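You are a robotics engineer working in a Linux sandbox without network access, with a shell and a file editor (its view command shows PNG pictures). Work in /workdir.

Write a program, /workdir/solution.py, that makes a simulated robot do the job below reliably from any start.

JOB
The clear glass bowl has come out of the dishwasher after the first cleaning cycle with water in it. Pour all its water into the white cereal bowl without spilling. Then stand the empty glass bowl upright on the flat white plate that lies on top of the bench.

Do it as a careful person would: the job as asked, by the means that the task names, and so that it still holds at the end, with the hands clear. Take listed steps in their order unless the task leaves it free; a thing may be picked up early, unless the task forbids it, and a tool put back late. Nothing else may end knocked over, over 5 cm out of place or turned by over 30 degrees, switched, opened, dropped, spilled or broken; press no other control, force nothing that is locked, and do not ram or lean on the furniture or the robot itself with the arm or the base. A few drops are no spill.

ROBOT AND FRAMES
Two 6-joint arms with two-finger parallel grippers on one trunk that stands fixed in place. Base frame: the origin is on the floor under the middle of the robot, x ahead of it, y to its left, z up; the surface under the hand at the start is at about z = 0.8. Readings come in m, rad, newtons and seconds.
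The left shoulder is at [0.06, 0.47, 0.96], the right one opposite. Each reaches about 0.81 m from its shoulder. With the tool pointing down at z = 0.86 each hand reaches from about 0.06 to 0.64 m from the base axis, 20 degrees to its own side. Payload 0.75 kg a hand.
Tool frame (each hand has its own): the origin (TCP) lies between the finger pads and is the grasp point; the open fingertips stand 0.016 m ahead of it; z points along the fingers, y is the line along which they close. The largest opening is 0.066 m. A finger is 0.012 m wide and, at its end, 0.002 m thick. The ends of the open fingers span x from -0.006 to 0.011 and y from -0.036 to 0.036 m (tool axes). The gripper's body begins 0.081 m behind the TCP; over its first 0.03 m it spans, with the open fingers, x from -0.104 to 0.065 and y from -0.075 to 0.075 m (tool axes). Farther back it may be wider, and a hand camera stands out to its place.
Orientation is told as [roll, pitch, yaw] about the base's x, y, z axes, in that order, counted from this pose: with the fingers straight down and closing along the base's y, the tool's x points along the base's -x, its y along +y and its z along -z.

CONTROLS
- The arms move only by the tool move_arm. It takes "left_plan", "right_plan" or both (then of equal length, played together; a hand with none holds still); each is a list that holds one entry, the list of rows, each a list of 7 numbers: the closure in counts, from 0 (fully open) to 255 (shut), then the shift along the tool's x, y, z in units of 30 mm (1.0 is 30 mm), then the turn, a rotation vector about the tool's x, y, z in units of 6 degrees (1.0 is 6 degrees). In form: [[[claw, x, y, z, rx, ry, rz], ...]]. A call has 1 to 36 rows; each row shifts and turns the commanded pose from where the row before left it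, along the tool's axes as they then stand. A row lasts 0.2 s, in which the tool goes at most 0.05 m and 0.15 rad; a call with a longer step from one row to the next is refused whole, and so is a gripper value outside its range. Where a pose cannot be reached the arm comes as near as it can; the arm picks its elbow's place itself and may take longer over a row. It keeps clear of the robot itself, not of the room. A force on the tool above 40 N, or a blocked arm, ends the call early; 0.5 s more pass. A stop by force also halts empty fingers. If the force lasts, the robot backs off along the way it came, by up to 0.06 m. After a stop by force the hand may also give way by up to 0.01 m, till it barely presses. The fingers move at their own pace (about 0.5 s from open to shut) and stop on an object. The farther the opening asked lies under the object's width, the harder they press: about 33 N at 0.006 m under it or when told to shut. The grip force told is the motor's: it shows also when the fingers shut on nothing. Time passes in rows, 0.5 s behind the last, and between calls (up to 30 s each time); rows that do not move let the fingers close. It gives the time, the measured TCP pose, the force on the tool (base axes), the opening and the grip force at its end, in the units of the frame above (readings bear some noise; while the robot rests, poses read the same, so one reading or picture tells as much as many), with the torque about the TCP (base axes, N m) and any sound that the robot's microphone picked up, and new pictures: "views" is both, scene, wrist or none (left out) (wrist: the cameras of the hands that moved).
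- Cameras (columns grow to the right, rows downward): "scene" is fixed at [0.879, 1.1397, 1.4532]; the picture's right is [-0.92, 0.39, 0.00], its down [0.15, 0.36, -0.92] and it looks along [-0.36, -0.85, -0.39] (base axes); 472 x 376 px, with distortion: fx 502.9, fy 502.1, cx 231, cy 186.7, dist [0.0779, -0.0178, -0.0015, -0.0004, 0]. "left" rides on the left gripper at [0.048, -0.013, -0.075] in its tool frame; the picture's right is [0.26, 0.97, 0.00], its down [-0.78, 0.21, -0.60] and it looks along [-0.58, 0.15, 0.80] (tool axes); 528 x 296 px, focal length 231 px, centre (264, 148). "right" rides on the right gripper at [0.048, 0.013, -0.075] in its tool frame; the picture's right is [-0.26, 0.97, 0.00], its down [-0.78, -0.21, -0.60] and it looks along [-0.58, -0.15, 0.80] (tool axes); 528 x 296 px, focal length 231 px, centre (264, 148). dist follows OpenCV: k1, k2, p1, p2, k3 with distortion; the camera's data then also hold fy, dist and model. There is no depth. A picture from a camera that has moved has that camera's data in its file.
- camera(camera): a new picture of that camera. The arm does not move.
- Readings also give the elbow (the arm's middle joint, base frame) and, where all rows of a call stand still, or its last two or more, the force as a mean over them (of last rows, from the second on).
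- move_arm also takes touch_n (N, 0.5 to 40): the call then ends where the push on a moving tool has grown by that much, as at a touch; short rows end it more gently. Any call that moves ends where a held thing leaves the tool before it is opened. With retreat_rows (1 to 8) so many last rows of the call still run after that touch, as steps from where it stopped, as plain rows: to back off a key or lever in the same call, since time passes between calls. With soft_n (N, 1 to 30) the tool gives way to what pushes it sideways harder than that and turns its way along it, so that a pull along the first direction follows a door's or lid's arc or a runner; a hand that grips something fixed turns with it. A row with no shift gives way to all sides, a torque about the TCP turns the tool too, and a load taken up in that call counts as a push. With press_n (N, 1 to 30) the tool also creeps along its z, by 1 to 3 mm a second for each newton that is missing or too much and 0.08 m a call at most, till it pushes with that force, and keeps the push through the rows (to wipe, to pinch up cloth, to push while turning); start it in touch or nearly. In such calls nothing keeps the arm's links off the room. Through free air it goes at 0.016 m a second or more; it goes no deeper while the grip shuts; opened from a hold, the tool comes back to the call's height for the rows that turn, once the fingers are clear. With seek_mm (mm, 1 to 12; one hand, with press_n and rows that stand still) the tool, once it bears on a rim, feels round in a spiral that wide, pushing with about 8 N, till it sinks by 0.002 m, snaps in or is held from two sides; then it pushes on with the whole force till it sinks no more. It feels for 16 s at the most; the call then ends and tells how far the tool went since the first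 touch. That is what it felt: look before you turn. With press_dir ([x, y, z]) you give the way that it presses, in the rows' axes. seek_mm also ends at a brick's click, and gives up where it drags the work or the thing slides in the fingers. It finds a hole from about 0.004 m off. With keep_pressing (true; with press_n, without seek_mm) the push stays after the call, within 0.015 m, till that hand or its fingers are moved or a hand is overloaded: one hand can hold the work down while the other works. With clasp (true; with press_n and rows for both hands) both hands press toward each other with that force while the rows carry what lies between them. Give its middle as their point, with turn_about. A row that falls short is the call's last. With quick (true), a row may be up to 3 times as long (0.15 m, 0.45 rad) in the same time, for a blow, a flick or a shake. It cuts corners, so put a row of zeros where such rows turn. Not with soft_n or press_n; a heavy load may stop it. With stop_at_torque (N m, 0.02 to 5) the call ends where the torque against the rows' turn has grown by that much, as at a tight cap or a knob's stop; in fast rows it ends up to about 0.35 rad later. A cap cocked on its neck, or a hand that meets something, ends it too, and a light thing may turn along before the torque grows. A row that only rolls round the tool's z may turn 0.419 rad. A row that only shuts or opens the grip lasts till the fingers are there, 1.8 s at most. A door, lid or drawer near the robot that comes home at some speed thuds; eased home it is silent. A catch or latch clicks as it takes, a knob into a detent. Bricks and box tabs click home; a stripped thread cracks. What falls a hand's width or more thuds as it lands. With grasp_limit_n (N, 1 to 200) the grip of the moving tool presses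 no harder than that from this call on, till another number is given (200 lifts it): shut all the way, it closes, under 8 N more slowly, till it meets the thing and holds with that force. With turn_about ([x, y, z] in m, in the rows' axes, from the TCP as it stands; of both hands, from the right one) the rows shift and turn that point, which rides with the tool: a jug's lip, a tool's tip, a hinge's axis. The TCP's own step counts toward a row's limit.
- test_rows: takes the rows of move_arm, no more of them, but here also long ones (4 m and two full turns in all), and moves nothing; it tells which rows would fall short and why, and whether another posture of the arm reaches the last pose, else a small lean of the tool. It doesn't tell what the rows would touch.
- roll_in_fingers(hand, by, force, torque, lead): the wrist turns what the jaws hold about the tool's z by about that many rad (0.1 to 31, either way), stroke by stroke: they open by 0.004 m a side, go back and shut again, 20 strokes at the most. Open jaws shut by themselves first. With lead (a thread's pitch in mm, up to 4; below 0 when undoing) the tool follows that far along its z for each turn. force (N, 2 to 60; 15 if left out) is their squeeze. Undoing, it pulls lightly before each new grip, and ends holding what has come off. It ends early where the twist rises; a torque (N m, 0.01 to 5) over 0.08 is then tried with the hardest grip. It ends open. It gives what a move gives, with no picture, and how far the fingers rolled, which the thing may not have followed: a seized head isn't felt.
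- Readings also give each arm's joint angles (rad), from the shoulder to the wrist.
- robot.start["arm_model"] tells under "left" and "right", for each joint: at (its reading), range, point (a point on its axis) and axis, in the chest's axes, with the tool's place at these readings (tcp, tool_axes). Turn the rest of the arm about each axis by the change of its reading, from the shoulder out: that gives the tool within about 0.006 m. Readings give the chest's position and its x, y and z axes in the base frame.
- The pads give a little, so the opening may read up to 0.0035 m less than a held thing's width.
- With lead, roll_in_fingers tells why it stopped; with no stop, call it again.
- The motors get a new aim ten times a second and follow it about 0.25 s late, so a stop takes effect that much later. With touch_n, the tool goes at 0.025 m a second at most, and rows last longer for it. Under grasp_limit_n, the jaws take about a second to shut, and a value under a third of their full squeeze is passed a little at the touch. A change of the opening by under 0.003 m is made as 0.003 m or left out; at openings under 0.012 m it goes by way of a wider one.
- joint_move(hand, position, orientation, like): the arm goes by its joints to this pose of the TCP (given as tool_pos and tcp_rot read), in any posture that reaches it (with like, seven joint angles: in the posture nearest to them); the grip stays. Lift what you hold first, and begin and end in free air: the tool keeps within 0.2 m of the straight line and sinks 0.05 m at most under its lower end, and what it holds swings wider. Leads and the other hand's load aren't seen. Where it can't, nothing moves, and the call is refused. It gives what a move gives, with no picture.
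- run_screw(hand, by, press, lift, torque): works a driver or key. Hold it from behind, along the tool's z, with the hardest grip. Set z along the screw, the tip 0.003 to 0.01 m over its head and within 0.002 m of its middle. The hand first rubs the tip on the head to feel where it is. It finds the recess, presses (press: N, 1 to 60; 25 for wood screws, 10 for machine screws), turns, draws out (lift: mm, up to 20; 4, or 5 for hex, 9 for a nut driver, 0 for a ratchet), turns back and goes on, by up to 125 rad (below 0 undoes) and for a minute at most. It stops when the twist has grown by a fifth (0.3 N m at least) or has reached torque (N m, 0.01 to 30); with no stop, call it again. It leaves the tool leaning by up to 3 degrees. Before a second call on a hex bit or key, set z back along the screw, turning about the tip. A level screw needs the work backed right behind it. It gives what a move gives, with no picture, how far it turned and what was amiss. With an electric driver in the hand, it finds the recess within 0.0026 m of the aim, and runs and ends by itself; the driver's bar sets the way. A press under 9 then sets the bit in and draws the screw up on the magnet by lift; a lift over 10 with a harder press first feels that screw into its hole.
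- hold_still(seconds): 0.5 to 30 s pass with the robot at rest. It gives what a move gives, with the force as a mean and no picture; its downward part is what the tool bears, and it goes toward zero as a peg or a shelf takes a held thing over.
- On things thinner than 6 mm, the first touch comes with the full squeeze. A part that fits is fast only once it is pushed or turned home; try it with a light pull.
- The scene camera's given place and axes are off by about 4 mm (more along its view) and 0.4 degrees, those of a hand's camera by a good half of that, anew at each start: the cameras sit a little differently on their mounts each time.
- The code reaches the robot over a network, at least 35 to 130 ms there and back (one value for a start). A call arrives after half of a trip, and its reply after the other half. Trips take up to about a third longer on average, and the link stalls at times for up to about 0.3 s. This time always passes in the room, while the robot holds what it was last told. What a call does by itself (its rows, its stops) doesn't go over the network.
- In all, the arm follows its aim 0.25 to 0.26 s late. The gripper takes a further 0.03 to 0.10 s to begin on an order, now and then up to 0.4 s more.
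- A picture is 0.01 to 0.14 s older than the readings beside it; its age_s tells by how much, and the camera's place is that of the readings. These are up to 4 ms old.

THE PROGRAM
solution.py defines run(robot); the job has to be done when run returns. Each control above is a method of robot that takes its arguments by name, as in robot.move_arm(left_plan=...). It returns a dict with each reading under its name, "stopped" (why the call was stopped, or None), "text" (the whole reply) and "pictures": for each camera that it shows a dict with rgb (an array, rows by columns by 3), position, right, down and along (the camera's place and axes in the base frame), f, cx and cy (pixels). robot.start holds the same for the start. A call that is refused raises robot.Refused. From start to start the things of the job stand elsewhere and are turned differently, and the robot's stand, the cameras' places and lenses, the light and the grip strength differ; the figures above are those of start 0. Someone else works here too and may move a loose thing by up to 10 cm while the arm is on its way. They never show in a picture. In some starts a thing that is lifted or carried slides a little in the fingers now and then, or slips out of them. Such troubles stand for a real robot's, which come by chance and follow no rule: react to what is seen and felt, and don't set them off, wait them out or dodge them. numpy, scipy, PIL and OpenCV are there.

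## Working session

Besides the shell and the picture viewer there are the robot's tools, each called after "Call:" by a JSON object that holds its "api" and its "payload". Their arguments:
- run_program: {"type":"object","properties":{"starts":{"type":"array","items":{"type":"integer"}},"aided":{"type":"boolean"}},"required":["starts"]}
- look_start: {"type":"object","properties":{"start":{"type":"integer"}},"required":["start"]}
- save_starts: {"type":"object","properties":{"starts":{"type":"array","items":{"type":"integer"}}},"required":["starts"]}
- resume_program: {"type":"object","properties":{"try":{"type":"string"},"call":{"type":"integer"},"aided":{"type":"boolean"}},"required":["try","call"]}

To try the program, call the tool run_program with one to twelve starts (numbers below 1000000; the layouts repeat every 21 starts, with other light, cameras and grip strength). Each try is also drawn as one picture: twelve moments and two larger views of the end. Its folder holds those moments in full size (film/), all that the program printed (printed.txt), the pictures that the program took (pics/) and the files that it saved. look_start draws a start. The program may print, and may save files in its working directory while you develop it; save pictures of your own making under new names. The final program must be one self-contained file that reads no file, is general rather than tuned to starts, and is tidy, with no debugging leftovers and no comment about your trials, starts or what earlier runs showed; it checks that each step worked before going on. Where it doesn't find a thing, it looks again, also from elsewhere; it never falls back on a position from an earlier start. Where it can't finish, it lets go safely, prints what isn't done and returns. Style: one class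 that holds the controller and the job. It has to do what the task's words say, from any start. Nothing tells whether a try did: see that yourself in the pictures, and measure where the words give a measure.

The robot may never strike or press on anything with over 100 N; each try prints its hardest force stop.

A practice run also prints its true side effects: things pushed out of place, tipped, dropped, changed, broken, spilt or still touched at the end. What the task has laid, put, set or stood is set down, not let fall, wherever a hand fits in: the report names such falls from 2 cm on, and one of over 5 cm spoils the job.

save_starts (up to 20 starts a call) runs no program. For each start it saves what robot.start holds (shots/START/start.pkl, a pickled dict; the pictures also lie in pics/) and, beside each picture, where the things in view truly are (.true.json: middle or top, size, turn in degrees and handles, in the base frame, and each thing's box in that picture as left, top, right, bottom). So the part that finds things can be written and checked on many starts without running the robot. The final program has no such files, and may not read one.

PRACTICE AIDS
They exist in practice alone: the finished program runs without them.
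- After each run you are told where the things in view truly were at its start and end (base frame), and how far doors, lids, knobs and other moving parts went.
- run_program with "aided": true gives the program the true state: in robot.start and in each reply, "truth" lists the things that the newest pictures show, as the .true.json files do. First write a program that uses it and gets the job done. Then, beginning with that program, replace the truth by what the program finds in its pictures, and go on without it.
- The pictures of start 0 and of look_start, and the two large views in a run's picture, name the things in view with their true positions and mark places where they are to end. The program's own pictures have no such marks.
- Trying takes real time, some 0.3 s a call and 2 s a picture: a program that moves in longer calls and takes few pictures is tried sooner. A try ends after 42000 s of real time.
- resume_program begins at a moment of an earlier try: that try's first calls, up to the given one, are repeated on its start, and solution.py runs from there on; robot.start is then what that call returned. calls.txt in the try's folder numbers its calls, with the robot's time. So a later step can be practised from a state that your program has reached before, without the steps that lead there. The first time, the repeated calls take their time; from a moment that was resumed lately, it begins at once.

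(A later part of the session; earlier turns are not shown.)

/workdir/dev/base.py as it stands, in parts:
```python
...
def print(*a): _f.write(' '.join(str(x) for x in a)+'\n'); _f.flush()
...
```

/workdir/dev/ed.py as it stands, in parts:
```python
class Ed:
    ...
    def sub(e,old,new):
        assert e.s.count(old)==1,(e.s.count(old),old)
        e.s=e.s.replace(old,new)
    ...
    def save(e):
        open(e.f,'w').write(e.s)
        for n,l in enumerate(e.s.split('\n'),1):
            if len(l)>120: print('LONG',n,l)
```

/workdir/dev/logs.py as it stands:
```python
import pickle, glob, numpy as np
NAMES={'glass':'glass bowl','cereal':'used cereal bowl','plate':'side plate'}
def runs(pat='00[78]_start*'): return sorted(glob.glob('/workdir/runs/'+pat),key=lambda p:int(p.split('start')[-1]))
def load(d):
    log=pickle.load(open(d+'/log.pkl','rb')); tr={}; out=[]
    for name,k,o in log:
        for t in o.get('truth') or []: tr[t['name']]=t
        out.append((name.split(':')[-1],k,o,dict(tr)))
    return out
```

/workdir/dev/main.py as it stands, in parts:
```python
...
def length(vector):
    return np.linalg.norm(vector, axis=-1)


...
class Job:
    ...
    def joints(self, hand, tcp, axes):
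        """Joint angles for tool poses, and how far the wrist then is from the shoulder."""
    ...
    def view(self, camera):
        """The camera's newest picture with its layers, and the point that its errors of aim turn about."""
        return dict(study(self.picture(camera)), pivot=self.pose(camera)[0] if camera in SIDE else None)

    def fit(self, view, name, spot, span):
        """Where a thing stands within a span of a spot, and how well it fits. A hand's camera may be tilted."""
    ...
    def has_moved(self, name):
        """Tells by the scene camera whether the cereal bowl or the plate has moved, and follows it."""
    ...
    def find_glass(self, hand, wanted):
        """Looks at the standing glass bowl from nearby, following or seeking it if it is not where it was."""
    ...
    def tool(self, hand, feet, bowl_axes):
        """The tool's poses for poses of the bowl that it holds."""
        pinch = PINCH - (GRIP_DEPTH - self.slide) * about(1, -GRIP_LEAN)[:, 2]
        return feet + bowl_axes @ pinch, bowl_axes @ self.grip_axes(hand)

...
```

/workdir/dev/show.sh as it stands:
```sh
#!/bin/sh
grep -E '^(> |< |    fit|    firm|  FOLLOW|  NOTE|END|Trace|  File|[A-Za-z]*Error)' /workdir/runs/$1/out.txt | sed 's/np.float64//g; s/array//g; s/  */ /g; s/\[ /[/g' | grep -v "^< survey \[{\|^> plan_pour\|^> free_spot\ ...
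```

View /tmp/a.png

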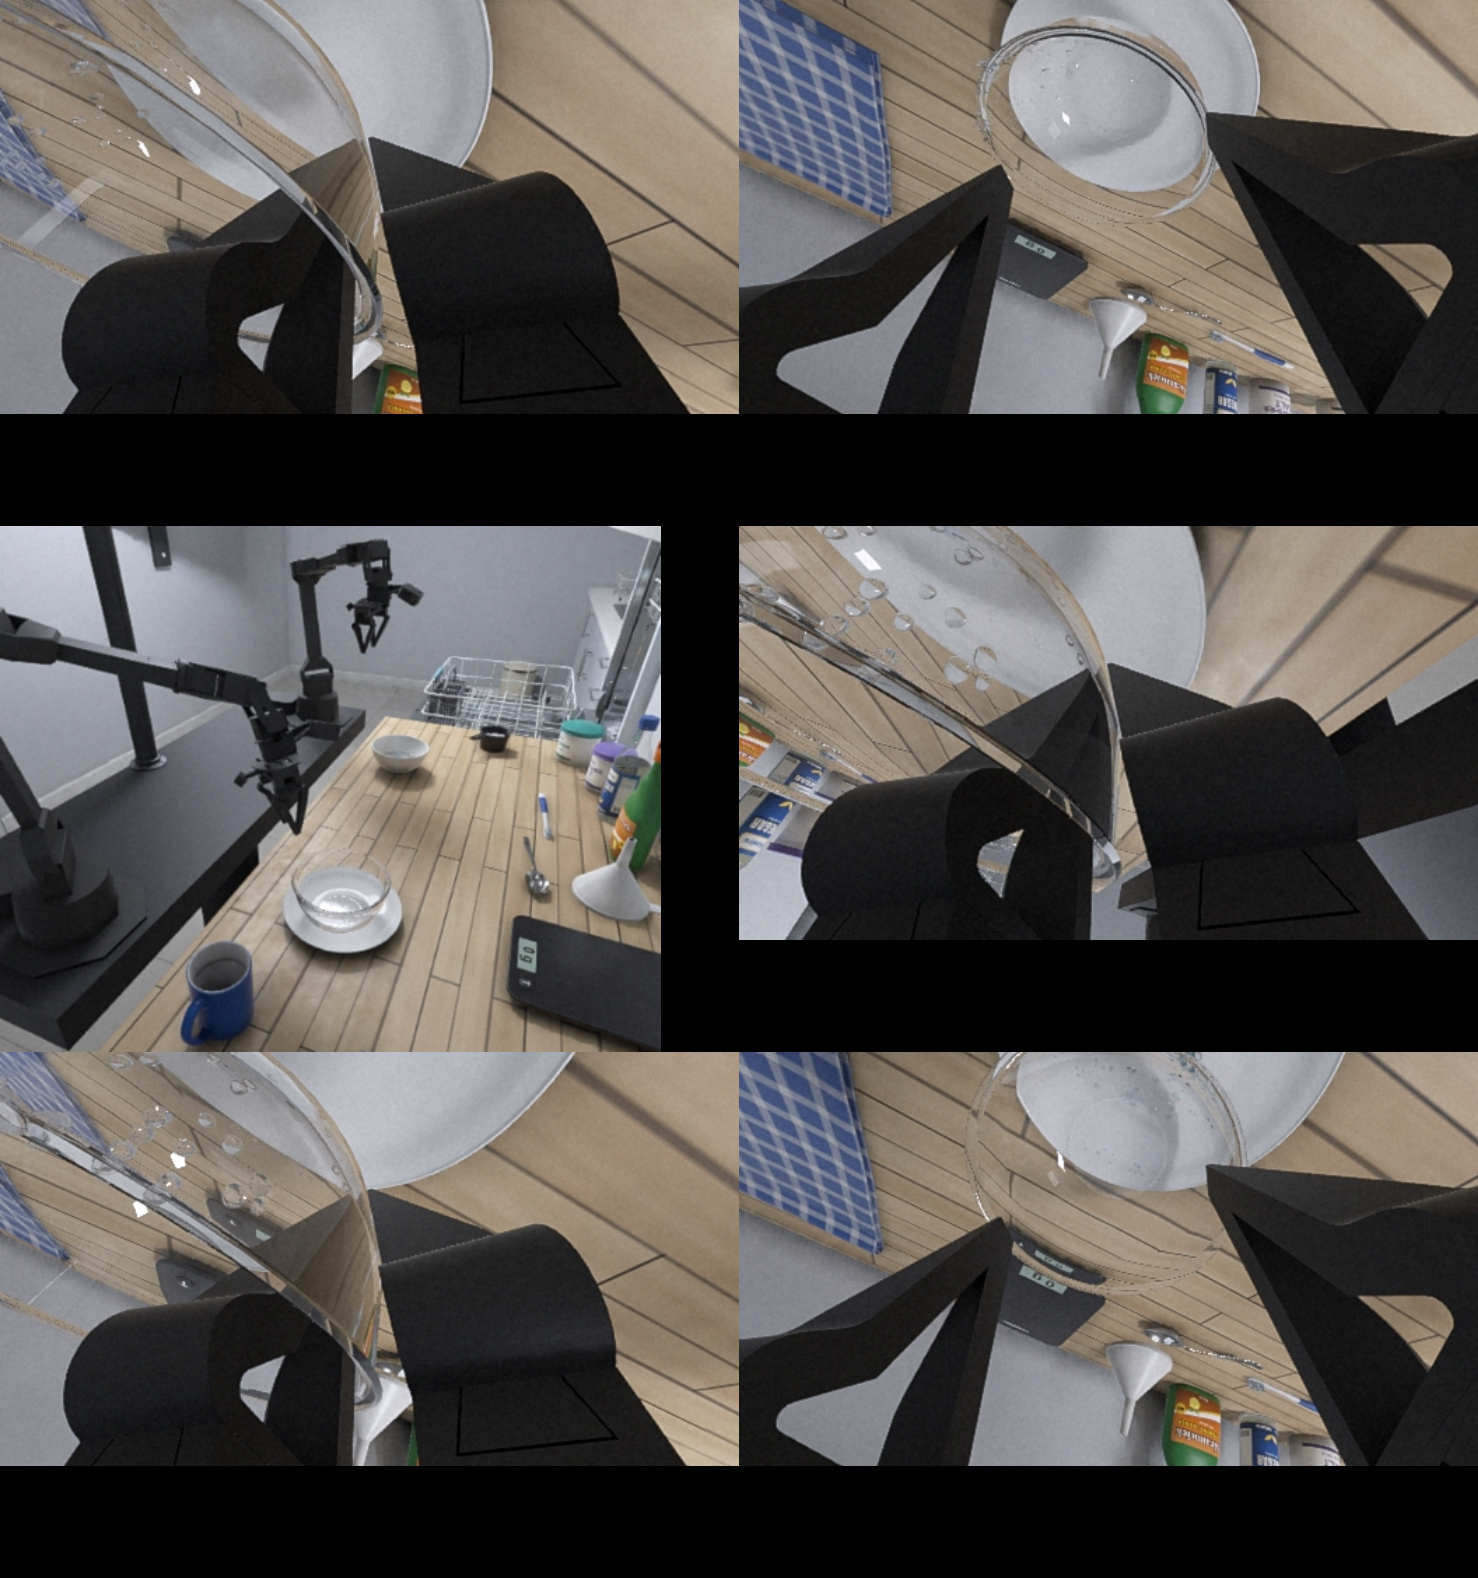

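```bash
cd /workdir/dev; ./show.sh 024_start7 180 90; grep -n -i "stop" ../runs/024_start7/out.txt | cut -c1-260 | head
```

```text
> survey plate cereal glass t 0.0
 fit 7 scene plate 0.05 [0.476 -0.201] 0.71 move [-4. 9.] err [3. 3.]
 fit 7 scene cereal 0.05 [0.446 0.299] 0.59 move [-14. 9.] err [2. 5.]
< survey ('plate', ([0.48, -0.21]), ([7., -6.])) ('cereal', ([0.46, 0.29]), ([16., -4.])) ('glass', ([0.565, 0.085]), ([-1., 9.]))
< plan_pour (55, ([66., 96., 0.]))
< plan_pour (-264, ([-8., -38., -15.]))
> measure left cereal t 10.4
 fit 8 wrist cereal 0.12 [0.451 0.285] 0.93 move [-9. -5.] err [7. -9.]
 fit 9 scene cereal 0.04 [0.445 0.299] 0.58 move [-6. 14.] err [1. 5.]
< measure ('plate', ([0.48, -0.21]), ([7., -6.])) ('cereal', ([0.45 , 0.288]), ([6., -6.])) ('glass', ([0.565, 0.085]), ([-1., 9.]))
 fit 9 scene cereal 0.11 [0.445 0.299] 0.58 move [0. -0.] err [1. 5.]
< plan_pour (57, ([45., 75., 45.]))
< free_spot [0.455 0.05 ]
> take left 0.785 t 13.6
 fit 10 wrist glass 0.12 [0.565 0.073] 0.52 move [0. -12.] err [-1. -3.]
 fit 11 wrist glass 0.016 [0.558 0.068] 0.42 move [-7. -6.] err [-8. -8.]
 fit 11 wrist glass 0.1 [0.559 0.066] 0.42 move [-6. -7.] err [-7. -10.]
 fit 12 wrist glass 0.016 [0.559 0.066] 0.37 move [1. -1.] err [-7. -10.]
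 fit 12 wrist glass 0.1 [0.557 0.069] 0.37 move [-1. 2.] err [-9. -7.]
 firm 15 left True slide 10 [10.05 0.02 -0. 0.65] w 0.0039 32.8 droop [-6. 5. -35.] ctr [0.557, 0.083, 0.847] tilt 4 tool [16. 63. 23.]
< take True
> pour left [0.785 1.308 0.785] t 23.9
> carry left [0.449 0.11 ] 0.785 t 23.9
 firm 16 left True slide 15 [14.82 -1.38 4.9 0.6 ] w 0.0047 34.0 droop [-1. -0. -19.] ctr [0.449, 0.122, 0.872] tilt 4 tool [15. 68. 31.]
 fit 16 scene cereal 0.11 [0.444 0.299] 0.59 move [-1. 0.] err [0. 5.]
 firm 17 left True slide 19 [18.73 -2.25 -0.91 0.59] w 0.004 33.1 droop [-1. -0. -19.] ctr [0.377, 0.198, 0.944] tilt 33 tool [10. 63. 32.]
 fit 17 scene cereal 0.11 [0.447 0.298] 0.47 move [2. -1.] err [3. 4.]
< pour True
 firm 20 left False slide 28 [32.38 -11.23 -0.02 0.52] w 0.0036 32.6 droop [-2. 2. -4.] ctr [0.448, 0.125, 0.882] tilt 5 tool [17. 67. 40.]
> put_aside left t 47.1
> set_down left t 47.1
< put_aside 
 fit 24 wrist glass 0.12 [0.46 0.115] 0.53 move [11. 5.] err [5. -7.]
< has_water False
> measure right plate t 54.3
 fit 26 wrist plate 0.12 [0.471 -0.205] 0.9 move [-9. 5.] err [-2. -1.]
 fit 27 scene plate 0.04 [0.476 -0.201] 0.73 move [5. 4.] err [3. 3.]
< measure ('plate', ([0.474, -0.203]), ([1., 1.])) ('cereal', ([0.45 , 0.288]), ([6., -6.])) ('glass', ([0.46 , 0.115]), ([5., -7.]))
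> take right 0.971 t 59.0
 fit 28 wrist glass 0.12 [0.455 0.109] 0.64 move [-5. -6.] err [-0. -13.]
 fit 29 wrist glass 0.016 [0.452 0.115] 0.5 move [-3. 6.] err [-3. -7.]
 fit 29 wrist glass 0.1 [0.452 0.115] 0.5 move [-3. 6.] err [-3. -7.]
 fit 30 wrist glass 0.016 [0.454 0.119] 0.43 move [1. 3.] err [-1. -3.]
 fit 30 wrist glass 0.1 [0.454 0.119] 0.43 move [1. 3.] err [-1. -3.]
 firm 33 right False slide 28 [-6.68 23.6 6.32 0.31] w 0.0116 1.8 droop [-3. -3. -23.] ctr [0.452, 0.114, 0.846] tilt 12 tool [9. -54. 35.]
> set_down right t 71.4
< take False
> take right 0.981 t 76.7
 fit 37 wrist glass 0.12 [0.465 0.112] 0.57 move [12. -6.] err [7. -8.]
 fit 38 wrist glass 0.016 [0.455 0.113] 0.5 move [-10. 1.] err [-3. -7.]
 fit 38 wrist glass 0.1 [0.455 0.113] 0.5 move [-10. 1.] err [-3. -7.]
 fit 39 wrist glass 0.016 [0.455 0.116] 0.45 move [-0. 2.] err [-3. -4.]
 fit 39 wrist glass 0.1 [0.455 0.116] 0.45 move [-0. 2.] err [-3. -4.]
 firm 43 right True slide 12 [12.11 1.87 0.07 0.61] w 0.0041 32.8 droop [-3. -5. -28.] ctr [0.457, 0.114, 0.851] tilt 2 tool [7. -63. 24.]
< take True
> carry right [0.474 -0.203] -0.736 t 85.9
 NOTE 44 move_arm:follow<follow<carry<g ['stops so far: 1, the hardest at 40 N', 'stopped in row 3 (right hand): the force on the tool passed its limit at 40 N (the readings are fr
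 FOLLOW FAILED 44 right stopped in row 3 (right hand): the force on the tool passed its limit at 40 N (the readings are from after the stop); the commanded pose is now the measured
 NOTE 45 move_arm:follow<follow<carry<g ['stops so far: 2, the hardest at 40 N', 'stopped in row 3 (right hand): the force on the tool passed its limit at 40 N (the readings are fr
 FOLLOW FAILED 45 right stopped in row 3 (right hand): the force on the tool passed its limit at 40 N (the readings are from after the stop); the commanded pose is now the measured
 NOTE 46 move_arm:follow<follow<carry<g ['stops so far: 3, the hardest at 40 N', 'stopped in row 4 (right hand): the force on the tool passed its limit at 40 N (the readings are fr
 FOLLOW FAILED 46 right stopped in row 4 (right hand): the force on the tool passed its limit at 40 N (the readings are from after the stop); the commanded pose is now the measured
< carry False
> put_aside right t 89.3
> set_down right t 89.3
 NOTE 47 move_arm:follow<follow<set_down<g ['stops so far: 3, the hardest at 40 N']
 NOTE 48 move_arm:follow<follow<release<set_down ['stops so far: 3, the hardest at 40 N']
 NOTE 49 move_arm:follow<follow<release<set_down ['stops so far: 3, the hardest at 40 N']
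< put_aside 
> take right 0.975 t 93.5
 NOTE 50 move_arm:follow<follow<travel<look ['stops so far: 3, the hardest at 40 N']
 fit 50 wrist glass 0.12 [0.46 0.091] 0.66 move [17. -3.] err [12. -7.]
 NOTE 51 move_arm:follow<follow<take<g ['stops so far: 3, the hardest at 40 N']
 fit 51 wrist glass 0.016 [0.45 0.09] 0.49 move [-9. -1.] err [2. -8.]
 fit 51 wrist glass 0.1 [0.45 0.09] 0.49 move [-9. -1.] err [2. -8.]
 NOTE 52 move_arm:follow<follow<take<g ['stops so far: 3, the hardest at 40 N']
 fit 52 wrist glass 0.016 [0.449 0.093] 0.42 move [-1. 3.] err [1. -5.]
 fit 52 wrist glass 0.1 [0.449 0.093] 0.42 move [-1. 3.] err [1. -5.]
 NOTE 53 move_arm:follow<follow<take<g ['stops so far: 3, the hardest at 40 N']
 NOTE 54 move_arm:follow<follow<settle<take ['stops so far: 3, the hardest at 40 N']
 NOTE 55 move_arm:follow<follow<settle<take ['stops so far: 3, the hardest at 40 N']
 NOTE 56 move_arm:follow<follow<take<g ['stops so far: 3, the hardest at 40 N']
 NOTE 57 move_arm:follow<follow<take<g ['stops so far: 3, the hardest at 40 N']
 firm 57 right True slide 6 [6.36 1.9 0.02 0.59] w 0.0044 33.0 droop [-3. -5. -33.] ctr [0.442, 0.088, 0.846] tilt 1 tool [1. -62. 16.]
< take True
> carry right [0.474 -0.203] -0.736 t 103.2
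 NOTE 58 move_arm:follow<follow<carry<g ['stops so far: 3, the hardest at 40 N']
 fit 58 scene plate 0.11 [0.474 -0.198] 0.6 move [-2. 3.] err [1. 6.]
 firm 58 right True slide 10 [9.63 0.25 0.01 0.52] w 0.0039 32.7 droop [-1. 2. -15.] ctr [0.471, -0.205, 0.893] tilt 4 tool [10. -63. 21.]
> set_down right t 107.2
71:  NOTE 44 move_arm:follow<follow<carry<g ['stops so far: 1, the hardest at 40 N', 'stopped in row 3 (right hand): the force on the tool passed its limit at 40 N (the readings are from after the stop); the commanded pose is now the measured one']
72:  FOLLOW FAILED 44 right stopped in row 3 (right hand): the force on the tool passed its limit at 40 N (the readings are from after the stop); the commanded pose is now the measured one [-19.4, -28.7, -4.5]
73:  NOTE 45 move_arm:follow<follow<carry<g ['stops so far: 2, the hardest at 40 N', 'stopped in row 3 (right hand): the force on the tool passed its limit at 40 N (the readings are from after the stop); the commanded pose is now the measured one']
74:  FOLLOW FAILED 45 right stopped in row 3 (right hand): the force on the tool passed its limit at 40 N (the readings are from after the stop); the commanded pose is now the measured one [-20.4, -29.3, -4.0]
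75:  NOTE 46 move_arm:follow<follow<carry<g ['stops so far: 3, the hardest at 40 N', 'stopped in row 4 (right hand): the force on the tool passed its limit at 40 N (the readings are from after the stop); the commanded pose is now the measured one']
76:  FOLLOW FAILED 46 right stopped in row 4 (right hand): the force on the tool passed its limit at 40 N (the readings are from after the stop); the commanded pose is now the measured one [-18.5, -26.5, -3.3]
80:  NOTE 47 move_arm:follow<follow<set_down<g ['stops so far: 3, the hardest at 40 N']
81:  NOTE 48 move_arm:follow<follow<release<set_down ['stops so far: 3, the hardest at 40 N']
82:  NOTE 49 move_arm:follow<follow<release<set_down ['stops so far: 3, the hardest at 40 N']
86:  NOTE 50 move_arm:follow<follow<travel<look ['stops so far: 3, the hardest at 40 N']
```

```bash
cd /workdir/dev; ./show.sh 024_start11 180 90; grep -n -i "stop" ../runs/024_start11/out.txt | cut -c1-260 | head
```

```text
> survey plate cereal glass t 0.0
 fit 7 scene plate 0.05 [0.536 -0.234] 0.81 move [6. -4.] err [9. 9.]
 fit 7 scene cereal 0.05 [0.497 0.199] 0.9 move [17. -1.] err [8. 8.]
< survey ('plate', ([0.53, -0.23]), ([3., 13.])) ('cereal', ([0.48, 0.2 ]), ([-9., 9.])) ('glass', ([0.56, 0.01]), ([-19., 10.]))
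< plan_pour (56, ([47., 62., 0.]))
< plan_pour (-199, ([-12., -42., -15.]))
> measure left cereal t 11.6
 fit 8 wrist cereal 0.12 [0.494 0.195] 0.97 move [14. -5.] err [5. 4.]
 fit 9 scene cereal 0.04 [0.497 0.199] 0.9 move [3. 4.] err [8. 8.]
< measure ('plate', ([0.53, -0.23]), ([3., 13.])) ('cereal', ([0.495, 0.196]), ([6., 5.])) ('glass', ([0.56, 0.01]), ([-19., 10.]))
 fit 9 scene cereal 0.11 [0.497 0.199] 0.9 move [-0. 0.] err [8. 8.]
< plan_pour (51, ([38., 53., 15.]))
< free_spot [0.425 -0.025]
> take left 0.659 t 15.5
 fit 10 wrist glass 0.12 [0.576 0.009] 0.61 move [16. -1.] err [-3. 9.]
 fit 11 wrist glass 0.016 [0.578 0.007] 0.36 move [2. -2.] err [-1. 7.]
 fit 11 wrist glass 0.1 [0.578 0.007] 0.35 move [3. -2.] err [-1. 7.]
 fit 12 wrist glass 0.016 [0.574 0.006] 0.34 move [-4. -1.] err [-5. 6.]
 fit 12 wrist glass 0.1 [0.578 0.013] 0.35 move [-1. 6.] err [-1. 13.]
 firm 15 left True slide 13 [12.6 0.02 4.14 0.57] w 0.0038 32.9 droop [-3. 3. -29.] ctr [0.576, 0.007, 0.853] tilt 2 tool [5. 63. 24.]
< take True
> pour left [0.659 0.921 0.262] t 26.8
> carry left [0.387 0.054] 0.659 t 26.8
 NOTE 16 move_arm:follow<follow<carry<g ['stops so far: 1, the hardest at 40 N', 'stopped in row 4 (left hand): the force on the tool passed its limit at 40 N (the readings are fro
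 FOLLOW FAILED 16 left stopped in row 4 (left hand): the force on the tool passed its limit at 40 N (the readings are from after the stop); the commanded pose is now the measured o
 NOTE 17 move_arm:follow<follow<carry<g ['stops so far: 2, the hardest at 40 N', 'stopped in row 4 (left hand): the force on the tool passed its limit at 40 N (the readings are fro
 FOLLOW FAILED 17 left stopped in row 4 (left hand): the force on the tool passed its limit at 40 N (the readings are from after the stop); the commanded pose is now the measured o
 NOTE 18 move_arm:follow<follow<carry<g ['stops so far: 3, the hardest at 40 N', 'stopped in row 4 (left hand): the force on the tool passed its limit at 40 N (the readings are fro
 FOLLOW FAILED 18 left stopped in row 4 (left hand): the force on the tool passed its limit at 40 N (the readings are from after the stop); the commanded pose is now the measured o
< carry False
< pour False
> put_aside left t 30.5
> set_down left t 30.5
 NOTE 19 move_arm:follow<follow<set_down<g ['stops so far: 3, the hardest at 40 N']
 NOTE 20 move_arm:follow<follow<release<set_down ['stops so far: 3, the hardest at 40 N']
 NOTE 21 move_arm:follow<follow<release<set_down ['stops so far: 3, the hardest at 40 N']
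< put_aside 
 fit 22 scene cereal 0.11 [0.496 0.2 ] 0.89 move [-1. 0.] err [7. 9.]
< plan_pour (49, ([38., 68., 15.]))
< free_spot [0.425 -0.025]
> take left 0.659 t 34.9
 NOTE 23 move_arm:follow<follow<travel<look ['stops so far: 3, the hardest at 40 N']
 fit 23 wrist glass 0.12 [0.554 0.027] 0.5 move [3. -2.] err [-3. 3.]
 NOTE 24 move_arm:follow<follow<take<g ['stops so far: 3, the hardest at 40 N']
 fit 24 wrist glass 0.016 [0.553 0.031] 0.38 move [-1. 4.] err [-4. 7.]
 fit 24 wrist glass 0.1 [0.554 0.031] 0.38 move [-0. 4.] err [-3. 7.]
 NOTE 25 move_arm:follow<follow<take<g ['stops so far: 3, the hardest at 40 N']
 fit 25 wrist glass 0.016 [0.552 0.029] 0.39 move [-2. -2.] err [-5. 5.]
 fit 25 wrist glass 0.1 [0.558 0.038] 0.39 move [4. 7.] err [1. 14.]
 NOTE 26 move_arm:follow<follow<take<g ['stops so far: 3, the hardest at 40 N']
 NOTE 27 move_arm:follow<follow<settle<take ['stops so far: 3, the hardest at 40 N']
 NOTE 28 move_arm:follow<follow<settle<take ['stops so far: 3, the hardest at 40 N']
 NOTE 29 move_arm:follow<follow<take<g ['stops so far: 3, the hardest at 40 N']
 NOTE 30 move_arm:follow<follow<take<g ['stops so far: 3, the hardest at 40 N']
 firm 30 left True slide 12 [12.24 -0.1 -0. 0.63] w 0.004 32.8 droop [-4. 4. -36.] ctr [0.547, 0.032, 0.845] tilt 1 tool [4. 64. 18.]
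< take True
> pour left [0.659 1.183 0.262] t 45.6
> carry left [0.387 0.054] 0.659 t 45.6
 NOTE 31 move_arm:follow<follow<carry<g ['stops so far: 3, the hardest at 40 N']
 firm 31 left True slide 13 [12.81 0.03 -1.22 0.64] w 0.004 32.3 droop [1. 2. -3.] ctr [0.382, 0.053, 0.898] tilt 1 tool [6. 56. 20.]
 fit 31 scene cereal 0.11 [0.497 0.199] 0.89 move [-0. 0.] err [8. 8.]
 NOTE 32 move_arm:follow<follow<pour<g ['stops so far: 3, the hardest at 40 N']
 firm 32 left True slide 14 [13.77 -0.73 -0. 0.62] w 0.004 33.4 droop [0. -1. -22.] ctr [0.413, 0.111, 0.951] tilt 30 tool [7. 58. 21.]
 fit 32 scene cereal 0.11 [0.497 0.199] 0.9 move [-1. 0.] err [8. 8.]
 NOTE 33 move_arm:follow<follow<pour<g ['stops so far: 3, the hardest at 40 N']
 NOTE 34 move_arm:follow<follow<pour<g ['stops so far: 3, the hardest at 40 N']
 NOTE 35 move_arm:follow<follow<retrace<pour ['stops so far: 3, the hardest at 40 N']
< pour True
 firm 35 left True slide 13 [13.17 -0.01 -0.13 0.65] w 0.004 33.1 droop [3. -1. 5.] ctr [0.383, 0.05, 0.905] tilt 1 tool [7. 56. 21.]
> carry left [0.425 -0.025] 0.112 t 67.6
 NOTE 36 move_arm:follow<follow<carry<g ['stops so far: 3, the hardest at 40 N']
> set_down left t 69.6
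 NOTE 37 move_arm:follow<follow<set_down<g ['stops so far: 3, the hardest at 40 N']
 NOTE 38 move_arm:follow<follow<release<set_down ['stops so far: 3, the hardest at 40 N']
 NOTE 39 move_arm:follow<follow<release<set_down ['stops so far: 3, the hardest at 40 N']
 NOTE 40 move_arm:follow<follow<travel<look ['stops so far: 3, the hardest at 40 N']
 fit 40 wrist glass 0.12 [0.423 -0.02 ] 0.53 move [-2. 5.] err [0. 12.]
< has_water False
> measure right plate t 76.9
 NOTE 41 move_arm:follow<follow<travel<park ['stops so far: 3, the hardest at 40 N']
 NOTE 42 move_arm:follow<follow<travel<look ['stops so far: 3, the hardest at 40 N']
 fit 42 wrist plate 0.12 [0.529 -0.25 ] 0.92 move [-1. -20.] err [2. -7.]
 fit 43 scene plate 0.04 [0.535 -0.234] 0.9 move [6. 16.] err [8. 9.]
< measure ('plate', ([0.531, -0.247]), ([4., -4.])) ('cereal', ([0.495, 0.196]), ([6., 5.])) ('glass', ([0.423, -0.02 ]), ([0., 12.]))
> take right 0.892 t 83.2
 NOTE 44 move_arm:follow<follow<travel<look ['stops so far: 3, the hardest at 40 N']
 fit 44 wrist glass 0.12 [0.411 -0.038] 0.49 move [-12. -18.] err [-12. -6.]
 NOTE 45 move_arm:follow<follow<take<g ['stops so far: 3, the hardest at 40 N']
 fit 45 wrist glass 0.016 [0.414 -0.035] 0.43 move [3. 3.] err [-9. -3.]
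 fit 45 wrist glass 0.1 [0.414 -0.035] 0.43 move [3. 3.] err [-9. -3.]
30:  NOTE 16 move_arm:follow<follow<carry<g ['stops so far: 1, the hardest at 40 N', 'stopped in row 4 (left hand): the force on the tool passed its limit at 40 N (the readings are from after the stop); the commanded pose is now the measured one']
31:  FOLLOW FAILED 16 left stopped in row 4 (left hand): the force on the tool passed its limit at 40 N (the readings are from after the stop); the commanded pose is now the measured one [-12.9, 11.4, -2.7]
32:  NOTE 17 move_arm:follow<follow<carry<g ['stops so far: 2, the hardest at 40 N', 'stopped in row 4 (left hand): the force on the tool passed its limit at 40 N (the readings are from after the stop); the commanded pose is now the measured one']
33:  FOLLOW FAILED 17 left stopped in row 4 (left hand): the force on the tool passed its limit at 40 N (the readings are from after the stop); the commanded pose is now the measured one [-20.3, 20.5, -3.1]
34:  NOTE 18 move_arm:follow<follow<carry<g ['stops so far: 3, the hardest at 40 N', 'stopped in row 4 (left hand): the force on the tool passed its limit at 40 N (the readings are from after the stop); the commanded pose is now the measured one']
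35:  FOLLOW FAILED 18 left stopped in row 4 (left hand): the force on the tool passed its limit at 40 N (the readings are from after the stop); the commanded pose is now the measured one [-19.2, 18.6, -3.2]
40:  NOTE 19 move_arm:follow<follow<set_down<g ['stops so far: 3, the hardest at 40 N']
41:  NOTE 20 move_arm:follow<follow<release<set_down ['stops so far: 3, the hardest at 40 N']
42:  NOTE 21 move_arm:follow<follow<release<set_down ['stops so far: 3, the hardest at 40 N']
53:  NOTE 23 move_arm:follow<follow<travel<look ['stops so far: 3, the hardest at 40 N']
```

```bash
cd /workdir/dev; cat > t7.py <<'EOF'
import logs,sys,numpy as np
from scipy.spatial.transform import Rotation
TOOL_DOWN=np.diag([-1.,1,-1])
for d in logs.runs(sys.argv[1]):
    L=logs.load(d)
    for i,(tag,k,o,tr) in enumerate(L):
        for hand in('left','right'):
            if hand+'_plan' in k:
                q=o[hand+'_joint angles']; f=np.array(o[hand+'_ft_force'])
                p=np.array(o[hand+'_tool_pos']); R=Rotation.from_euler('xyz',o[hand+'_tcp_rot']).as_matrix()@TOOL_DOWN
                sh=np.add(L[0][2]['arm_model'][hand]['point'][1],L[0][2]['chest position'])
                r=np.linalg.norm(p-0.2*R[:,2]-sh)
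                if r>float(sys.argv[2]) or o['stopped']: print(d[-11:],i,tag[14:40].ljust(26),hand,'reach %.0f'%(r*1000),'F %.0f'%np.linalg.norm(f),f,'q',np.round(np.degrees(q[:3])),'w %.4f'%o[hand+'_gripper_width'],'STOP' if o['stopped'] else '')
EOF
python3 t7.py '024_start*' 0.555; head -30 ../runs/024_start11/calls.txt | cut -c1-150; cat trace.py | head -90
```

```text
/024_start5 2 travel<look                right reach 565 F 21 [ -9.1 -12.5 -13.9] q [58. 17.  0.] w 0.0660 
/024_start5 5 travel<look                left reach 566 F 28 [-11.8  19.8 -15.3] q [57. 16.  0.] w 0.0660 
/024_start7 2 travel<look                right reach 567 F 31 [13.6 23.5 15. ] q [58. 19.  0.] w 0.0660 
/024_start7 5 travel<look                left reach 565 F 26 [-10.7  18.6 -15.4] q [57. 17.  0.] w 0.0660 
/024_start7 28 travel<look                right reach 565 F 15 [-10.6 -11.3   0.1] q [47. 37.  0.] w 0.0660 
/024_start7 30 take<g                     right reach 555 F 28 [-15.  -23.   -3.7] q [54. 41.  0.] w 0.0660 
/024_start7 31 take<g                     right reach 576 F 31 [-17.7 -26.    1.4] q [56. 54.  0.] w 0.0500 
/024_start7 32 take<g                     right reach 576 F 32 [-18.  -25.9   0.4] q [56. 54.  0.] w 0.0035 
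/024_start7 33 take<g                     right reach 583 F 21 [-10.8 -15.6  -7.9] q [56. 54.  0.] w 0.0116 
/024_start7 34 set_down<g                 right reach 574 F 27 [14.2 21.1  9.7] q [56. 53.  0.] w 0.0036 
/024_start7 35 release<set_down           right reach 574 F 4 [-2.2 -3.5  0.1] q [56. 53.  0.] w 0.0376 
/024_start7 36 release<set_down           right reach 560 F 28 [15.6 23.2 -1.2] q [55. 40.  0.] w 0.0376 
/024_start7 37 travel<look                right reach 566 F 11 [ -3.6  -3.  -10. ] q [49. 39.  0.] w 0.0656 
/024_start7 38 take<g                     right reach 560 F 10 [5.1 5.6 6.6] q [53. 40.  0.] w 0.0656 
/024_start7 39 take<g                     right reach 556 F 9 [4.4 4.4 6.1] q [54. 40.  0.] w 0.0656 
/024_start7 40 take<g                     right reach 573 F 31 [-16.7 -25.6   1.3] q [55. 53.  0.] w 0.0506 
/024_start7 41 settle<take                right reach 575 F 31 [-17.1 -25.6   1.8] q [56. 54.  0.] w 0.0506 
/024_start7 42 take<g                     right reach 576 F 27 [-14.2 -22.7   2.5] q [56. 54.  0.] w 0.0039 
/024_start7 43 take<g                     right reach 582 F 17 [ -8.1 -11.5 -10.3] q [56. 54.  0.] w 0.0041 
/024_start7 44 carry<g                    right reach 579 F 35 [-19.4 -28.7  -4.5] q [56. 54.  0.] w 0.0040 STOP
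/024_start7 45 carry<g                    right reach 573 F 36 [-20.4 -29.3  -4. ] q [56. 52.  0.] w 0.0040 STOP
/024_start7 46 carry<g                    right reach 566 F 32 [-18.5 -26.5  -3.3] q [56. 50.  0.] w 0.0040 STOP
/024_start7 50 travel<look                right reach 565 F 31 [-20.5 -21.4  -8.4] q [48. 36.  0.] w 0.0659 
/024_start9 2 travel<look                right reach 565 F 25 [-11.1 -17.2 -14.8] q [58. 17.  0.] w 0.0661 
/024_start9 5 travel<look                left reach 567 F 27 [-11.8  18.6 -14.9] q [57. 17.  0.] w 0.0661 
024_start11 2 travel<look                right reach 566 F 13 [-6.5 -9.3 -6.5] q [57. 17.  0.] w 0.0659 
024_start11 5 travel<look                left reach 565 F 26 [-11.   17.2 -16.2] q [57. 17.  0.] w 0.0659 
024_start11 10 travel<look                left reach 565 F 27 [-20.9  16.4  -4.8] q [36. 37.  0.] w 0.0659 
024_start11 13 take<g                     left reach 560 F 25 [-17.5  17.8   2. ] q [43. 50.  0.] w 0.0500 
024_start11 14 take<g                     left reach 561 F 21 [-14.4  14.8   2.1] q [43. 50.  0.] w 0.0038 
024_start11 15 take<g                     left reach 569 F 17 [ -8.2   8.1 -11.9] q [43. 50.  0.] w 0.0038 
024_start11 16 carry<g                    left reach 565 F 17 [-12.9  11.4  -2.7] q [44. 50.  0.] w 0.0038 STOP
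024_start11 17 carry<g                    left reach 557 F 29 [-20.3  20.5  -3.1] q [44. 48.  0.] w 0.0038 STOP
024_start11 18 carry<g                    left reach 546 F 27 [-19.2  18.6  -3.2] q [44. 45.  0.] w 0.0038 STOP
024_start14 2 travel<look                right reach 562 F 21 [ -9.5 -15.2 -11.3] q [58. 16.  0.] w 0.0660 
024_start14 5 travel<look                left reach 565 F 23 [ -9.6  16.8 -13.2] q [58. 17.  0.] w 0.0660 
024_start14 30 travel<look                right reach 566 F 25 [-17.2 -17.5  -5. ] q [43. 37.  0.] w 0.0660 
024_start20 2 travel<look                right reach 565 F 25 [-10.8 -17.8 -13.8] q [58. 17.  0.] w 0.0660 
024_start20 5 travel<look                left reach 563 F 25 [ -9.7  17.5 -14.3] q [58. 17.  0.] w 0.0660 
1 2.2 s move_arm
2 3.9 s move_arm
3 5.9 s move_arm
4 7.4 s move_arm
5 9.6 s move_arm
6 11.6 s move_arm
7 11.8 s camera
8 15.5 s move_arm
9 15.6 s camera
10 19.7 s move_arm
11 21.0 s move_arm
12 21.9 s move_arm
13 24.0 s move_arm
14 25.2 s move_arm
15 26.8 s move_arm
16 28.0 s move_arm
17 29.2 s move_arm
18 30.5 s move_arm
19 31.6 s move_arm
20 32.8 s move_arm
21 34.9 s move_arm
22 35.0 s camera
23 36.6 s move_arm
24 37.9 s move_arm
25 38.8 s move_arm
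26 40.8 s move_arm
27 41.6 s move_arm
28 42.4 s move_arm
29 44.0 s move_arm
30 45.6 s move_arm

_NAMES={'glass':'glass bowl','cereal':'used cereal bowl','plate':'side plate'}
def run(robot):
    R=_Recorder(robot); say=R.say
    def true(n):
        t=R.truth.get(_NAMES[n]); return None if t is None else np.array(t['centre'][:2])
    def err(n,p):
        t=true(n); return '' if t is None else ((p-t)*1000).round()
    def inhand(j,h):
        t=R.truth.get('glass bowl'); p,A=j.pose(h)
        if t is None: return ''
        return 'ctr',t['centre'],'tilt',t.get('tilt'),'tool',(A.T@(np.array(t['centre'])-p)*1000).round()
    class J(Job):
        def fit(s,view,name,spot,span):
            r=Job.fit(s,view,name,spot,span)
            say('    fit',len(R.log)-1,'scene' if view['pivot'] is None else 'wrist',name,span,r[0],round(float(r[1]),2),'move',((r[0]-spot)*1000).round(),'err',err(name,r[0])); return r
        def is_firm(s,hand,*a):
            r=Job.is_firm(s,hand,*a)
            say('    firm',len(R.log)-1,hand,r,'slide',round(s.slide*1000),getattr(s,'_dbg',''),'w',s.state[hand+'_gripper_width'],s.state[hand+'_grasp_force'],'droop',((s.pose(hand)[0]-s.aim[hand][0])*1000).round(),*inhand(s,hand)); return r
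        def follow(s,hand,*a,**k):
            r=Job.follow(s,hand,*a,**k)
            if not r: say('  FOLLOW FAILED',len(R.log)-1,hand,s.state['stopped'],s.state[hand+'_ft_force'])
            return r
    def wrap(n):
        f=getattr(J,n)
        def g(s,*a,**k):
            b=[x for x in a if not isinstance(x,dict)]
            say('>',n,*[np.round(x,3) if not isinstance(x,(str,set,list)) else x for x in b],'t',s.state['time_s'])
            r=f(s,*a,**k)
            say('<',n,'' if isinstance(r,(dict,list)) or r is None else (round(r[0]),np.degrees(r[1]).round()) if n=='plan_pour' else r,*([(k,v,err(k,v)) for k,v in s.at.items()] if n in('survey','measure') else []))
            return r
        setattr(J,n,g)
    for n in 'survey measure has_moved has_water take carry pour set_down put_aside free_spot plan_pour'.split(): wrap(n)
    try:
        j=J(R); j.run(); say('END t',j.state['time_s'],'calls',len(R.log))
    except Exception:
        say(_traceback.format_exc()); raise
    finally: R.dump()
```

```bash
cd /workdir/dev; cat ed.py; cat build.sh; python3 - <<'EOF'
from ed import Ed
e=Ed()
e.sub('''        """Leads the tool through poses; tells whether it got through them all."""''',
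'''        """Leads the tool through poses; tells whether it got through them all.

        The elbow moves slowly near full stretch, where its friction would read as a large force on the tool.
        """''')
e.sub('''            count = int(np.ceil(max(1, length(p_next - p) / step, length(spin) / 0.14)))
''','''            q, reach = self.joints(hand, np.array([p, p_next]), np.array([r, r_next]))
            bending = abs(q[1, 2] - q[0, 2]) / max(0.02, 2.2 * (0.578 - reach.max()))
            count = int(np.ceil(max(1, length(p_next - p) / step, length(spin) / 0.14, bending)))
''')
e.sub('''            view = self.find_glass(hand, self.yaw)
            plate, match = self.fit(view, "plate", self.at["plate"], 0.11)
            if match > 0.4:
                self.at["plate"] = plate
                self.in_scene["plate"] = self.fit(self.view("scene"), "plate", plate, 0.04)
''','''            self.find_glass(hand, self.yaw)
            self.has_moved("plate")
''')
e.save()
EOF
sed -i 's/if "stops so far" in/if "stops so far" in/' recorder.py; cat recorder.py
```

```text
class Ed:
    def __init__(e,f='/workdir/dev/main.py'): e.f=f; e.s=open(f).read()
    def sub(e,old,new):
        assert e.s.count(old)==1,(e.s.count(old),old)
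        e.s=e.s.replace(old,new)
    def between(e,a,b,new):
        i=e.s.index(a); k=e.s.index(b,i) if b else len(e.s)
        e.s=e.s[:i]+new+e.s[k:]
    def save(e):
        open(e.f,'w').write(e.s)
        for n,l in enumerate(e.s.split('\n'),1):
            if len(l)>120: print('LONG',n,l)
#!/bin/sh
cd /workdir/dev
sed 's/^\(        \)self.slide = np.clip(slide, 0, SLIDE_UNKNOWN).*/&; self._dbg = np.round([slide*1000, np.degrees(swing), np.degrees(hang), match], 2)/' main.py | cat - recorder.py trace.py > ../solution.py


import pickle as _pickle, builtins as _builtins, time as _time, traceback as _traceback
np.set_printoptions(precision=3, suppress=True, linewidth=160)
class _Recorder:
    def __init__(self, robot):
        self._robot = robot; self.start = robot.start; self.Refused = robot.Refused
        self.log = [('start', {}, robot.start)]; self.tag = ''; self.truth = {}
        self.out = open('out.txt', 'w'); self._update(robot.start)
    def _update(self, o):
        for t in o.get('truth') or []: self.truth[t['name']] = t
    def say(self, *a): self.out.write(' '.join(str(x) for x in a) + '\n'); self.out.flush()
    def __getattr__(self, name):
        def call(**k):
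            import sys
            f = sys._getframe(1); names = []
            while f and len(names) < 4: names.append(f.f_code.co_name); f = f.f_back
            o = getattr(self._robot, name)(**k); self._update(o)
            self.log.append((name + ':' + (self.tag or '<'.join(names)), k, o))
            extra = [l for l in o.get('text', '').split('\n') if not l.startswith(('left_', 'right_', 'chest', 'time_s', 'left joints', 'right joints', 'taken'))]
            if extra: self.say('  NOTE', len(self.log) - 1, self.log[-1][0], extra)
            return o
        return call
    def dump(self): _pickle.dump(self.log, open('log.pkl', 'wb'))
```

```bash
cd /workdir/dev; sed -i "s/'right joints', 'taken'))/'right joints', 'taken', 'stops so far'))/" recorder.py; ./build.sh; python3 -c "import ast;ast.parse(open('../solution.py').read())"
```

```text
(no output)
```

Call:
{"api": "run_program", "payload": {"starts": [5,7,11,2,3,4,6,8,10,12,13,15], "aided": true}}

```text
start 5: the program ran to its end; ended at 97 s after 43 calls; force stops 0; side effects: none; picture: runs/025_start5/film.png
truly, at the start (base frame, m): glass bowl middle [0.467, -0.023, 0.84], turned 180.0 degrees; used cereal bowl middle [0.373, 0.294, 0.834], turned -143.0 degrees; side plate middle [0.427, -0.266, 0.81], turned 19.0 degrees
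truly, at the end (base frame, m): glass bowl middle [0.422, -0.275, 0.846], turned 92.0 degrees; used cereal bowl middle [0.373, 0.294, 0.834], turned -143.0 degrees; side plate middle [0.427, -0.266, 0.81], turned 19.0 degrees; used mug middle [0.35, -0.518, 0.847], turned -90.0 degrees
truly, parts that move: kitchen scale tare button slides from 0 (shut) to 2 (open) mm: -0 at the start, -0 to -0 on the way, -0 at the end; right bench drawer slides from 0 (shut) to 420 (open) mm: 0 at the start, 0 to 0 on the way, 0 at the end

start 7: the program ran to its end; ended at 114 s after 55 calls; force stops 0; side effects: none; picture: runs/025_start7/film.png
truly, at the start (base frame, m): glass bowl middle [0.566, 0.076, 0.84], turned 95.0 degrees; used cereal bowl middle [0.444, 0.294, 0.834], turned -100.0 degrees; side plate middle [0.473, -0.204, 0.81], turned -81.0 degrees
truly, at the end (base frame, m): glass bowl middle [0.479, -0.2, 0.846], turned 21.0 degrees; used cereal bowl middle [0.444, 0.294, 0.834], turned -100.0 degrees; side plate middle [0.473, -0.204, 0.81], turned -81.0 degrees; used mug middle [0.45, -0.518, 0.847], turned -90.0 degrees
truly, parts that move: left bench drawer slides from 0 (shut) to 420 (open) mm: 0 at the start, 0 to 0 on the way, 0 at the end; right bench drawer slides from 0 (shut) to 420 (open) mm: 0 at the start, 0 to 0 on the way, 0 at the end

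start 11: the program ran to its end; ended at 118 s after 57 calls; force stops 3, the hardest at 40 N; side effects: none; picture: runs/025_start11/film.png
truly, at the start (base frame, m): glass bowl middle [0.579, 0.0, 0.84], turned -90.0 degrees; used cereal bowl middle [0.489, 0.191, 0.834], turned 2.0 degrees; side plate middle [0.527, -0.243, 0.81], turned 88.0 degrees; used mug middle [0.4, -0.468, 0.847], turned -90.0 degrees
truly, at the end (base frame, m): glass bowl middle [0.53, -0.242, 0.846], turned -147.0 degrees; used cereal bowl middle [0.489, 0.191, 0.834], turned 2.0 degrees; side plate middle [0.527, -0.243, 0.81], turned 88.0 degrees; used mug middle [0.4, -0.468, 0.847], turned -90.0 degrees
truly, parts that move: kitchen scale tare button slides from 0 (shut) to 2 (open) mm: -0 at the start, -0 to -0 on the way, -0 at the end; right bench drawer slides from 0 (shut) to 420 (open) mm: 0 at the start, 0 to 0 on the way, 0 at the end

start 2: the program ran to its end; ended at 98 s after 43 calls; force stops 0; side effects: none; picture: runs/025_start2/film.png
truly, at the start (base frame, m): glass bowl middle [0.368, 0.112, 0.84], turned 35.0 degrees; used cereal bowl middle [0.335, 0.342, 0.834], turned -108.0 degrees; side plate middle [0.434, -0.139, 0.81], turned -108.0 degrees; used mug middle [0.35, -0.518, 0.847], turned -90.0 degrees; measuring cup middle [0.574, 0.507, 0.828], turned -125.0 degrees
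truly, at the end (base frame, m): glass bowl middle [0.418, -0.142, 0.846], turned -85.0 degrees; used cereal bowl middle [0.335, 0.342, 0.834], turned -108.0 degrees; side plate middle [0.433, -0.139, 0.81], turned -107.0 degrees; used mug middle [0.35, -0.518, 0.847], turned -90.0 degrees

start 3: the program ran to its end; ended at 145 s after 60 calls; force stops 0; side effects: none; picture: runs/025_start3/film.png
truly, at the start (base frame, m): glass bowl middle [0.48, 0.085, 0.84], turned -90.0 degrees; used cereal bowl middle [0.444, 0.328, 0.834], turned 97.0 degrees; side plate middle [0.493, -0.17, 0.81], turned 109.0 degrees
truly, at the end (base frame, m): glass bowl middle [0.501, -0.173, 0.846], turned -171.0 degrees; used cereal bowl middle [0.444, 0.328, 0.834], turned 97.0 degrees; side plate middle [0.493, -0.17, 0.81], turned 109.0 degrees; used mug middle [0.4, -0.518, 0.847], turned -90.0 degrees
truly, parts that move: left bench drawer slides from 0 (shut) to 420 (open) mm: 0 at the start, 0 to 0 on the way, 0 at the end; right bench drawer slides from 0 (shut) to 420 (open) mm: 0 at the start, 0 to 0 on the way, 0 at the end; kitchen scale tare button slides from 0 (shut) to 2 (open) mm: -0 at the start, -0 to -0 on the way, -0 at the end

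start 4: the program ran to its end; ended at 100 s after 43 calls; force stops 0; side effects: none; picture: runs/025_start4/film.png
truly, at the start (base frame, m): glass bowl middle [0.305, -0.104, 0.84], turned -164.0 degrees; used cereal bowl middle [0.399, 0.121, 0.834], turned -96.0 degrees; side plate middle [0.365, -0.358, 0.81], turned -57.0 degrees; measuring cup middle [0.574, 0.457, 0.828], turned -125.0 degrees; used mug middle [0.35, -0.568, 0.847], turned -90.0 degrees
truly, at the end (base frame, m): glass bowl middle [0.375, -0.37, 0.846], turned 85.0 degrees; used cereal bowl middle [0.399, 0.121, 0.834], turned -96.0 degrees; side plate middle [0.365, -0.358, 0.81], turned -57.0 degrees; used mug middle [0.35, -0.568, 0.847], turned -90.0 degrees
truly, parts that move: right bench drawer slides from 0 (shut) to 420 (open) mm: 0 at the start, 0 to 0 on the way, 0 at the end; kitchen scale tare button slides from 0 (shut) to 2 (open) mm: -0 at the start, -0 to -0 on the way, -0 at the end

start 6: the program ran to its end; ended at 108 s after 46 calls; force stops 0; side effects: none; picture: runs/025_start6/film.png
truly, at the start (base frame, m): glass bowl middle [0.43, -0.017, 0.84], turned 76.0 degrees; used cereal bowl middle [0.463, 0.199, 0.834], turned 28.0 degrees; side plate middle [0.482, -0.268, 0.81], turned -158.0 degrees
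truly, at the end (base frame, m): glass bowl middle [0.477, -0.276, 0.846], turned -57.0 degrees; used cereal bowl middle [0.463, 0.199, 0.834], turned 28.0 degrees; side plate middle [0.482, -0.268, 0.81], turned -158.0 degrees; used mug middle [0.45, -0.518, 0.847], turned -90.0 degrees
truly, parts that move: left bench drawer slides from 0 (shut) to 420 (open) mm: 0 at the start, 0 to 0 on the way, 0 at the end; right bench drawer slides from 0 (shut) to 420 (open) mm: 0 at the start, 0 to 0 on the way, 0 at the end; kitchen scale tare button slides from 0 (shut) to 2 (open) mm: -0 at the start, -0 to -0 on the way, -0 at the end

start 8: the program ran to its end; ended at 173 s after 72 calls; force stops 0; side effects: none; picture: runs/025_start8/film.png
truly, at the start (base frame, m): glass bowl middle [0.446, 0.052, 0.84], turned 141.0 degrees; used cereal bowl middle [0.432, 0.318, 0.834], turned 126.0 degrees; side plate middle [0.451, -0.278, 0.81], turned -156.0 degrees
truly, at the end (base frame, m): glass bowl middle [0.453, -0.282, 0.846], turned 37.0 degrees; used cereal bowl middle [0.432, 0.318, 0.834], turned 126.0 degrees; side plate middle [0.451, -0.278, 0.81], turned -156.0 degrees; used mug middle [0.4, -0.518, 0.847], turned -90.0 degrees
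truly, parts that move: left bench drawer slides from 0 (shut) to 420 (open) mm: 0 at the start, 0 to 0 on the way, 0 at the end; right bench drawer slides from 0 (shut) to 420 (open) mm: 0 at the start, 0 to 0 on the way, 0 at the end; kitchen scale tare button slides from 0 (shut) to 2 (open) mm: -0 at the start, -0 to -0 on the way, -0 at the end

start 10: the program ran to its end; ended at 108 s after 44 calls; force stops 0; side effects: none; picture: runs/025_start10/film.png
truly, at the start (base frame, m): glass bowl middle [0.333, -0.092, 0.84], turned -90.0 degrees; used cereal bowl middle [0.37, 0.148, 0.834], turned -124.0 degrees; side plate middle [0.457, -0.321, 0.81], turned 165.0 degrees; used mug middle [0.35, -0.568, 0.847], turned -90.0 degrees
truly, at the end (base frame, m): glass bowl middle [0.457, -0.342, 0.846], turned 151.0 degrees; used cereal bowl middle [0.37, 0.148, 0.834], turned -124.0 degrees; side plate middle [0.457, -0.321, 0.81], turned 165.0 degrees; used mug middle [0.35, -0.568, 0.847], turned -90.0 degrees
truly, parts that move: right bench drawer slides from 0 (shut) to 420 (open) mm: 0 at the start, 0 to 0 on the way, 0 at the end; kitchen scale tare button slides from 0 (shut) to 2 (open) mm: -0 at the start, -0 to -0 on the way, -0 at the end

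start 12: the program ran to its end; ended at 95 s after 41 calls; force stops 0; side effects: none; picture: runs/025_start12/film.png
truly, at the start (base frame, m): glass bowl middle [0.342, -0.05, 0.84], turned -90.0 degrees; used cereal bowl middle [0.401, 0.143, 0.834], turned -73.0 degrees; side plate middle [0.478, -0.288, 0.81], turned 80.0 degrees
truly, at the end (base frame, m): glass bowl middle [0.477, -0.281, 0.846], turned 165.0 degrees; used cereal bowl middle [0.401, 0.143, 0.834], turned -73.0 degrees; side plate middle [0.478, -0.288, 0.81], turned 80.0 degrees; used mug middle [0.35, -0.518, 0.847], turned -90.0 degrees
truly, parts that move: right bench drawer slides from 0 (shut) to 420 (open) mm: 0 at the start, 0 to 0 on the way, 0 at the end; kitchen scale tare button slides from 0 (shut) to 2 (open) mm: -0 at the start, -0 to -0 on the way, -0 at the end

start 13: the program ran to its end; ended at 95 s after 43 calls; force stops 0; side effects: none; picture: runs/025_start13/film.png
truly, at the start (base frame, m): glass bowl middle [0.486, 0.07, 0.84], turned 157.0 degrees; used cereal bowl middle [0.466, 0.298, 0.834], turned 174.0 degrees; side plate middle [0.429, -0.297, 0.81], turned -143.0 degrees
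truly, at the end (base frame, m): glass bowl middle [0.433, -0.286, 0.846], turned 73.0 degrees; used cereal bowl middle [0.466, 0.298, 0.834], turned 174.0 degrees; side plate middle [0.429, -0.297, 0.81], turned -143.0 degrees; used mug middle [0.4, -0.518, 0.847], turned -90.0 degrees

start 15: the program ran to its end; ended at 95 s after 44 calls; force stops 0; side effects: none; picture: runs/025_start15/film.png
truly, at the start (base frame, m): glass bowl middle [0.387, 0.106, 0.84], turned -35.0 degrees; used cereal bowl middle [0.368, 0.337, 0.834], turned -8.0 degrees; side plate middle [0.42, -0.248, 0.81], turned -155.0 degrees
truly, at the end (base frame, m): glass bowl middle [0.418, -0.239, 0.846], turned -163.0 degrees; used cereal bowl middle [0.368, 0.337, 0.834], turned -8.0 degrees; side plate middle [0.42, -0.248, 0.81], turned -155.0 degrees; used mug middle [0.35, -0.568, 0.847], turned -90.0 degrees
truly, parts that move: right bench drawer slides from 0 (shut) to 420 (open) mm: 0 at the start, 0 to 0 on the way, 0 at the end; kitchen scale tare button slides from 0 (shut) to 2 (open) mm: -0 at the start, -0 to -0 on the way, -0 at the end
```

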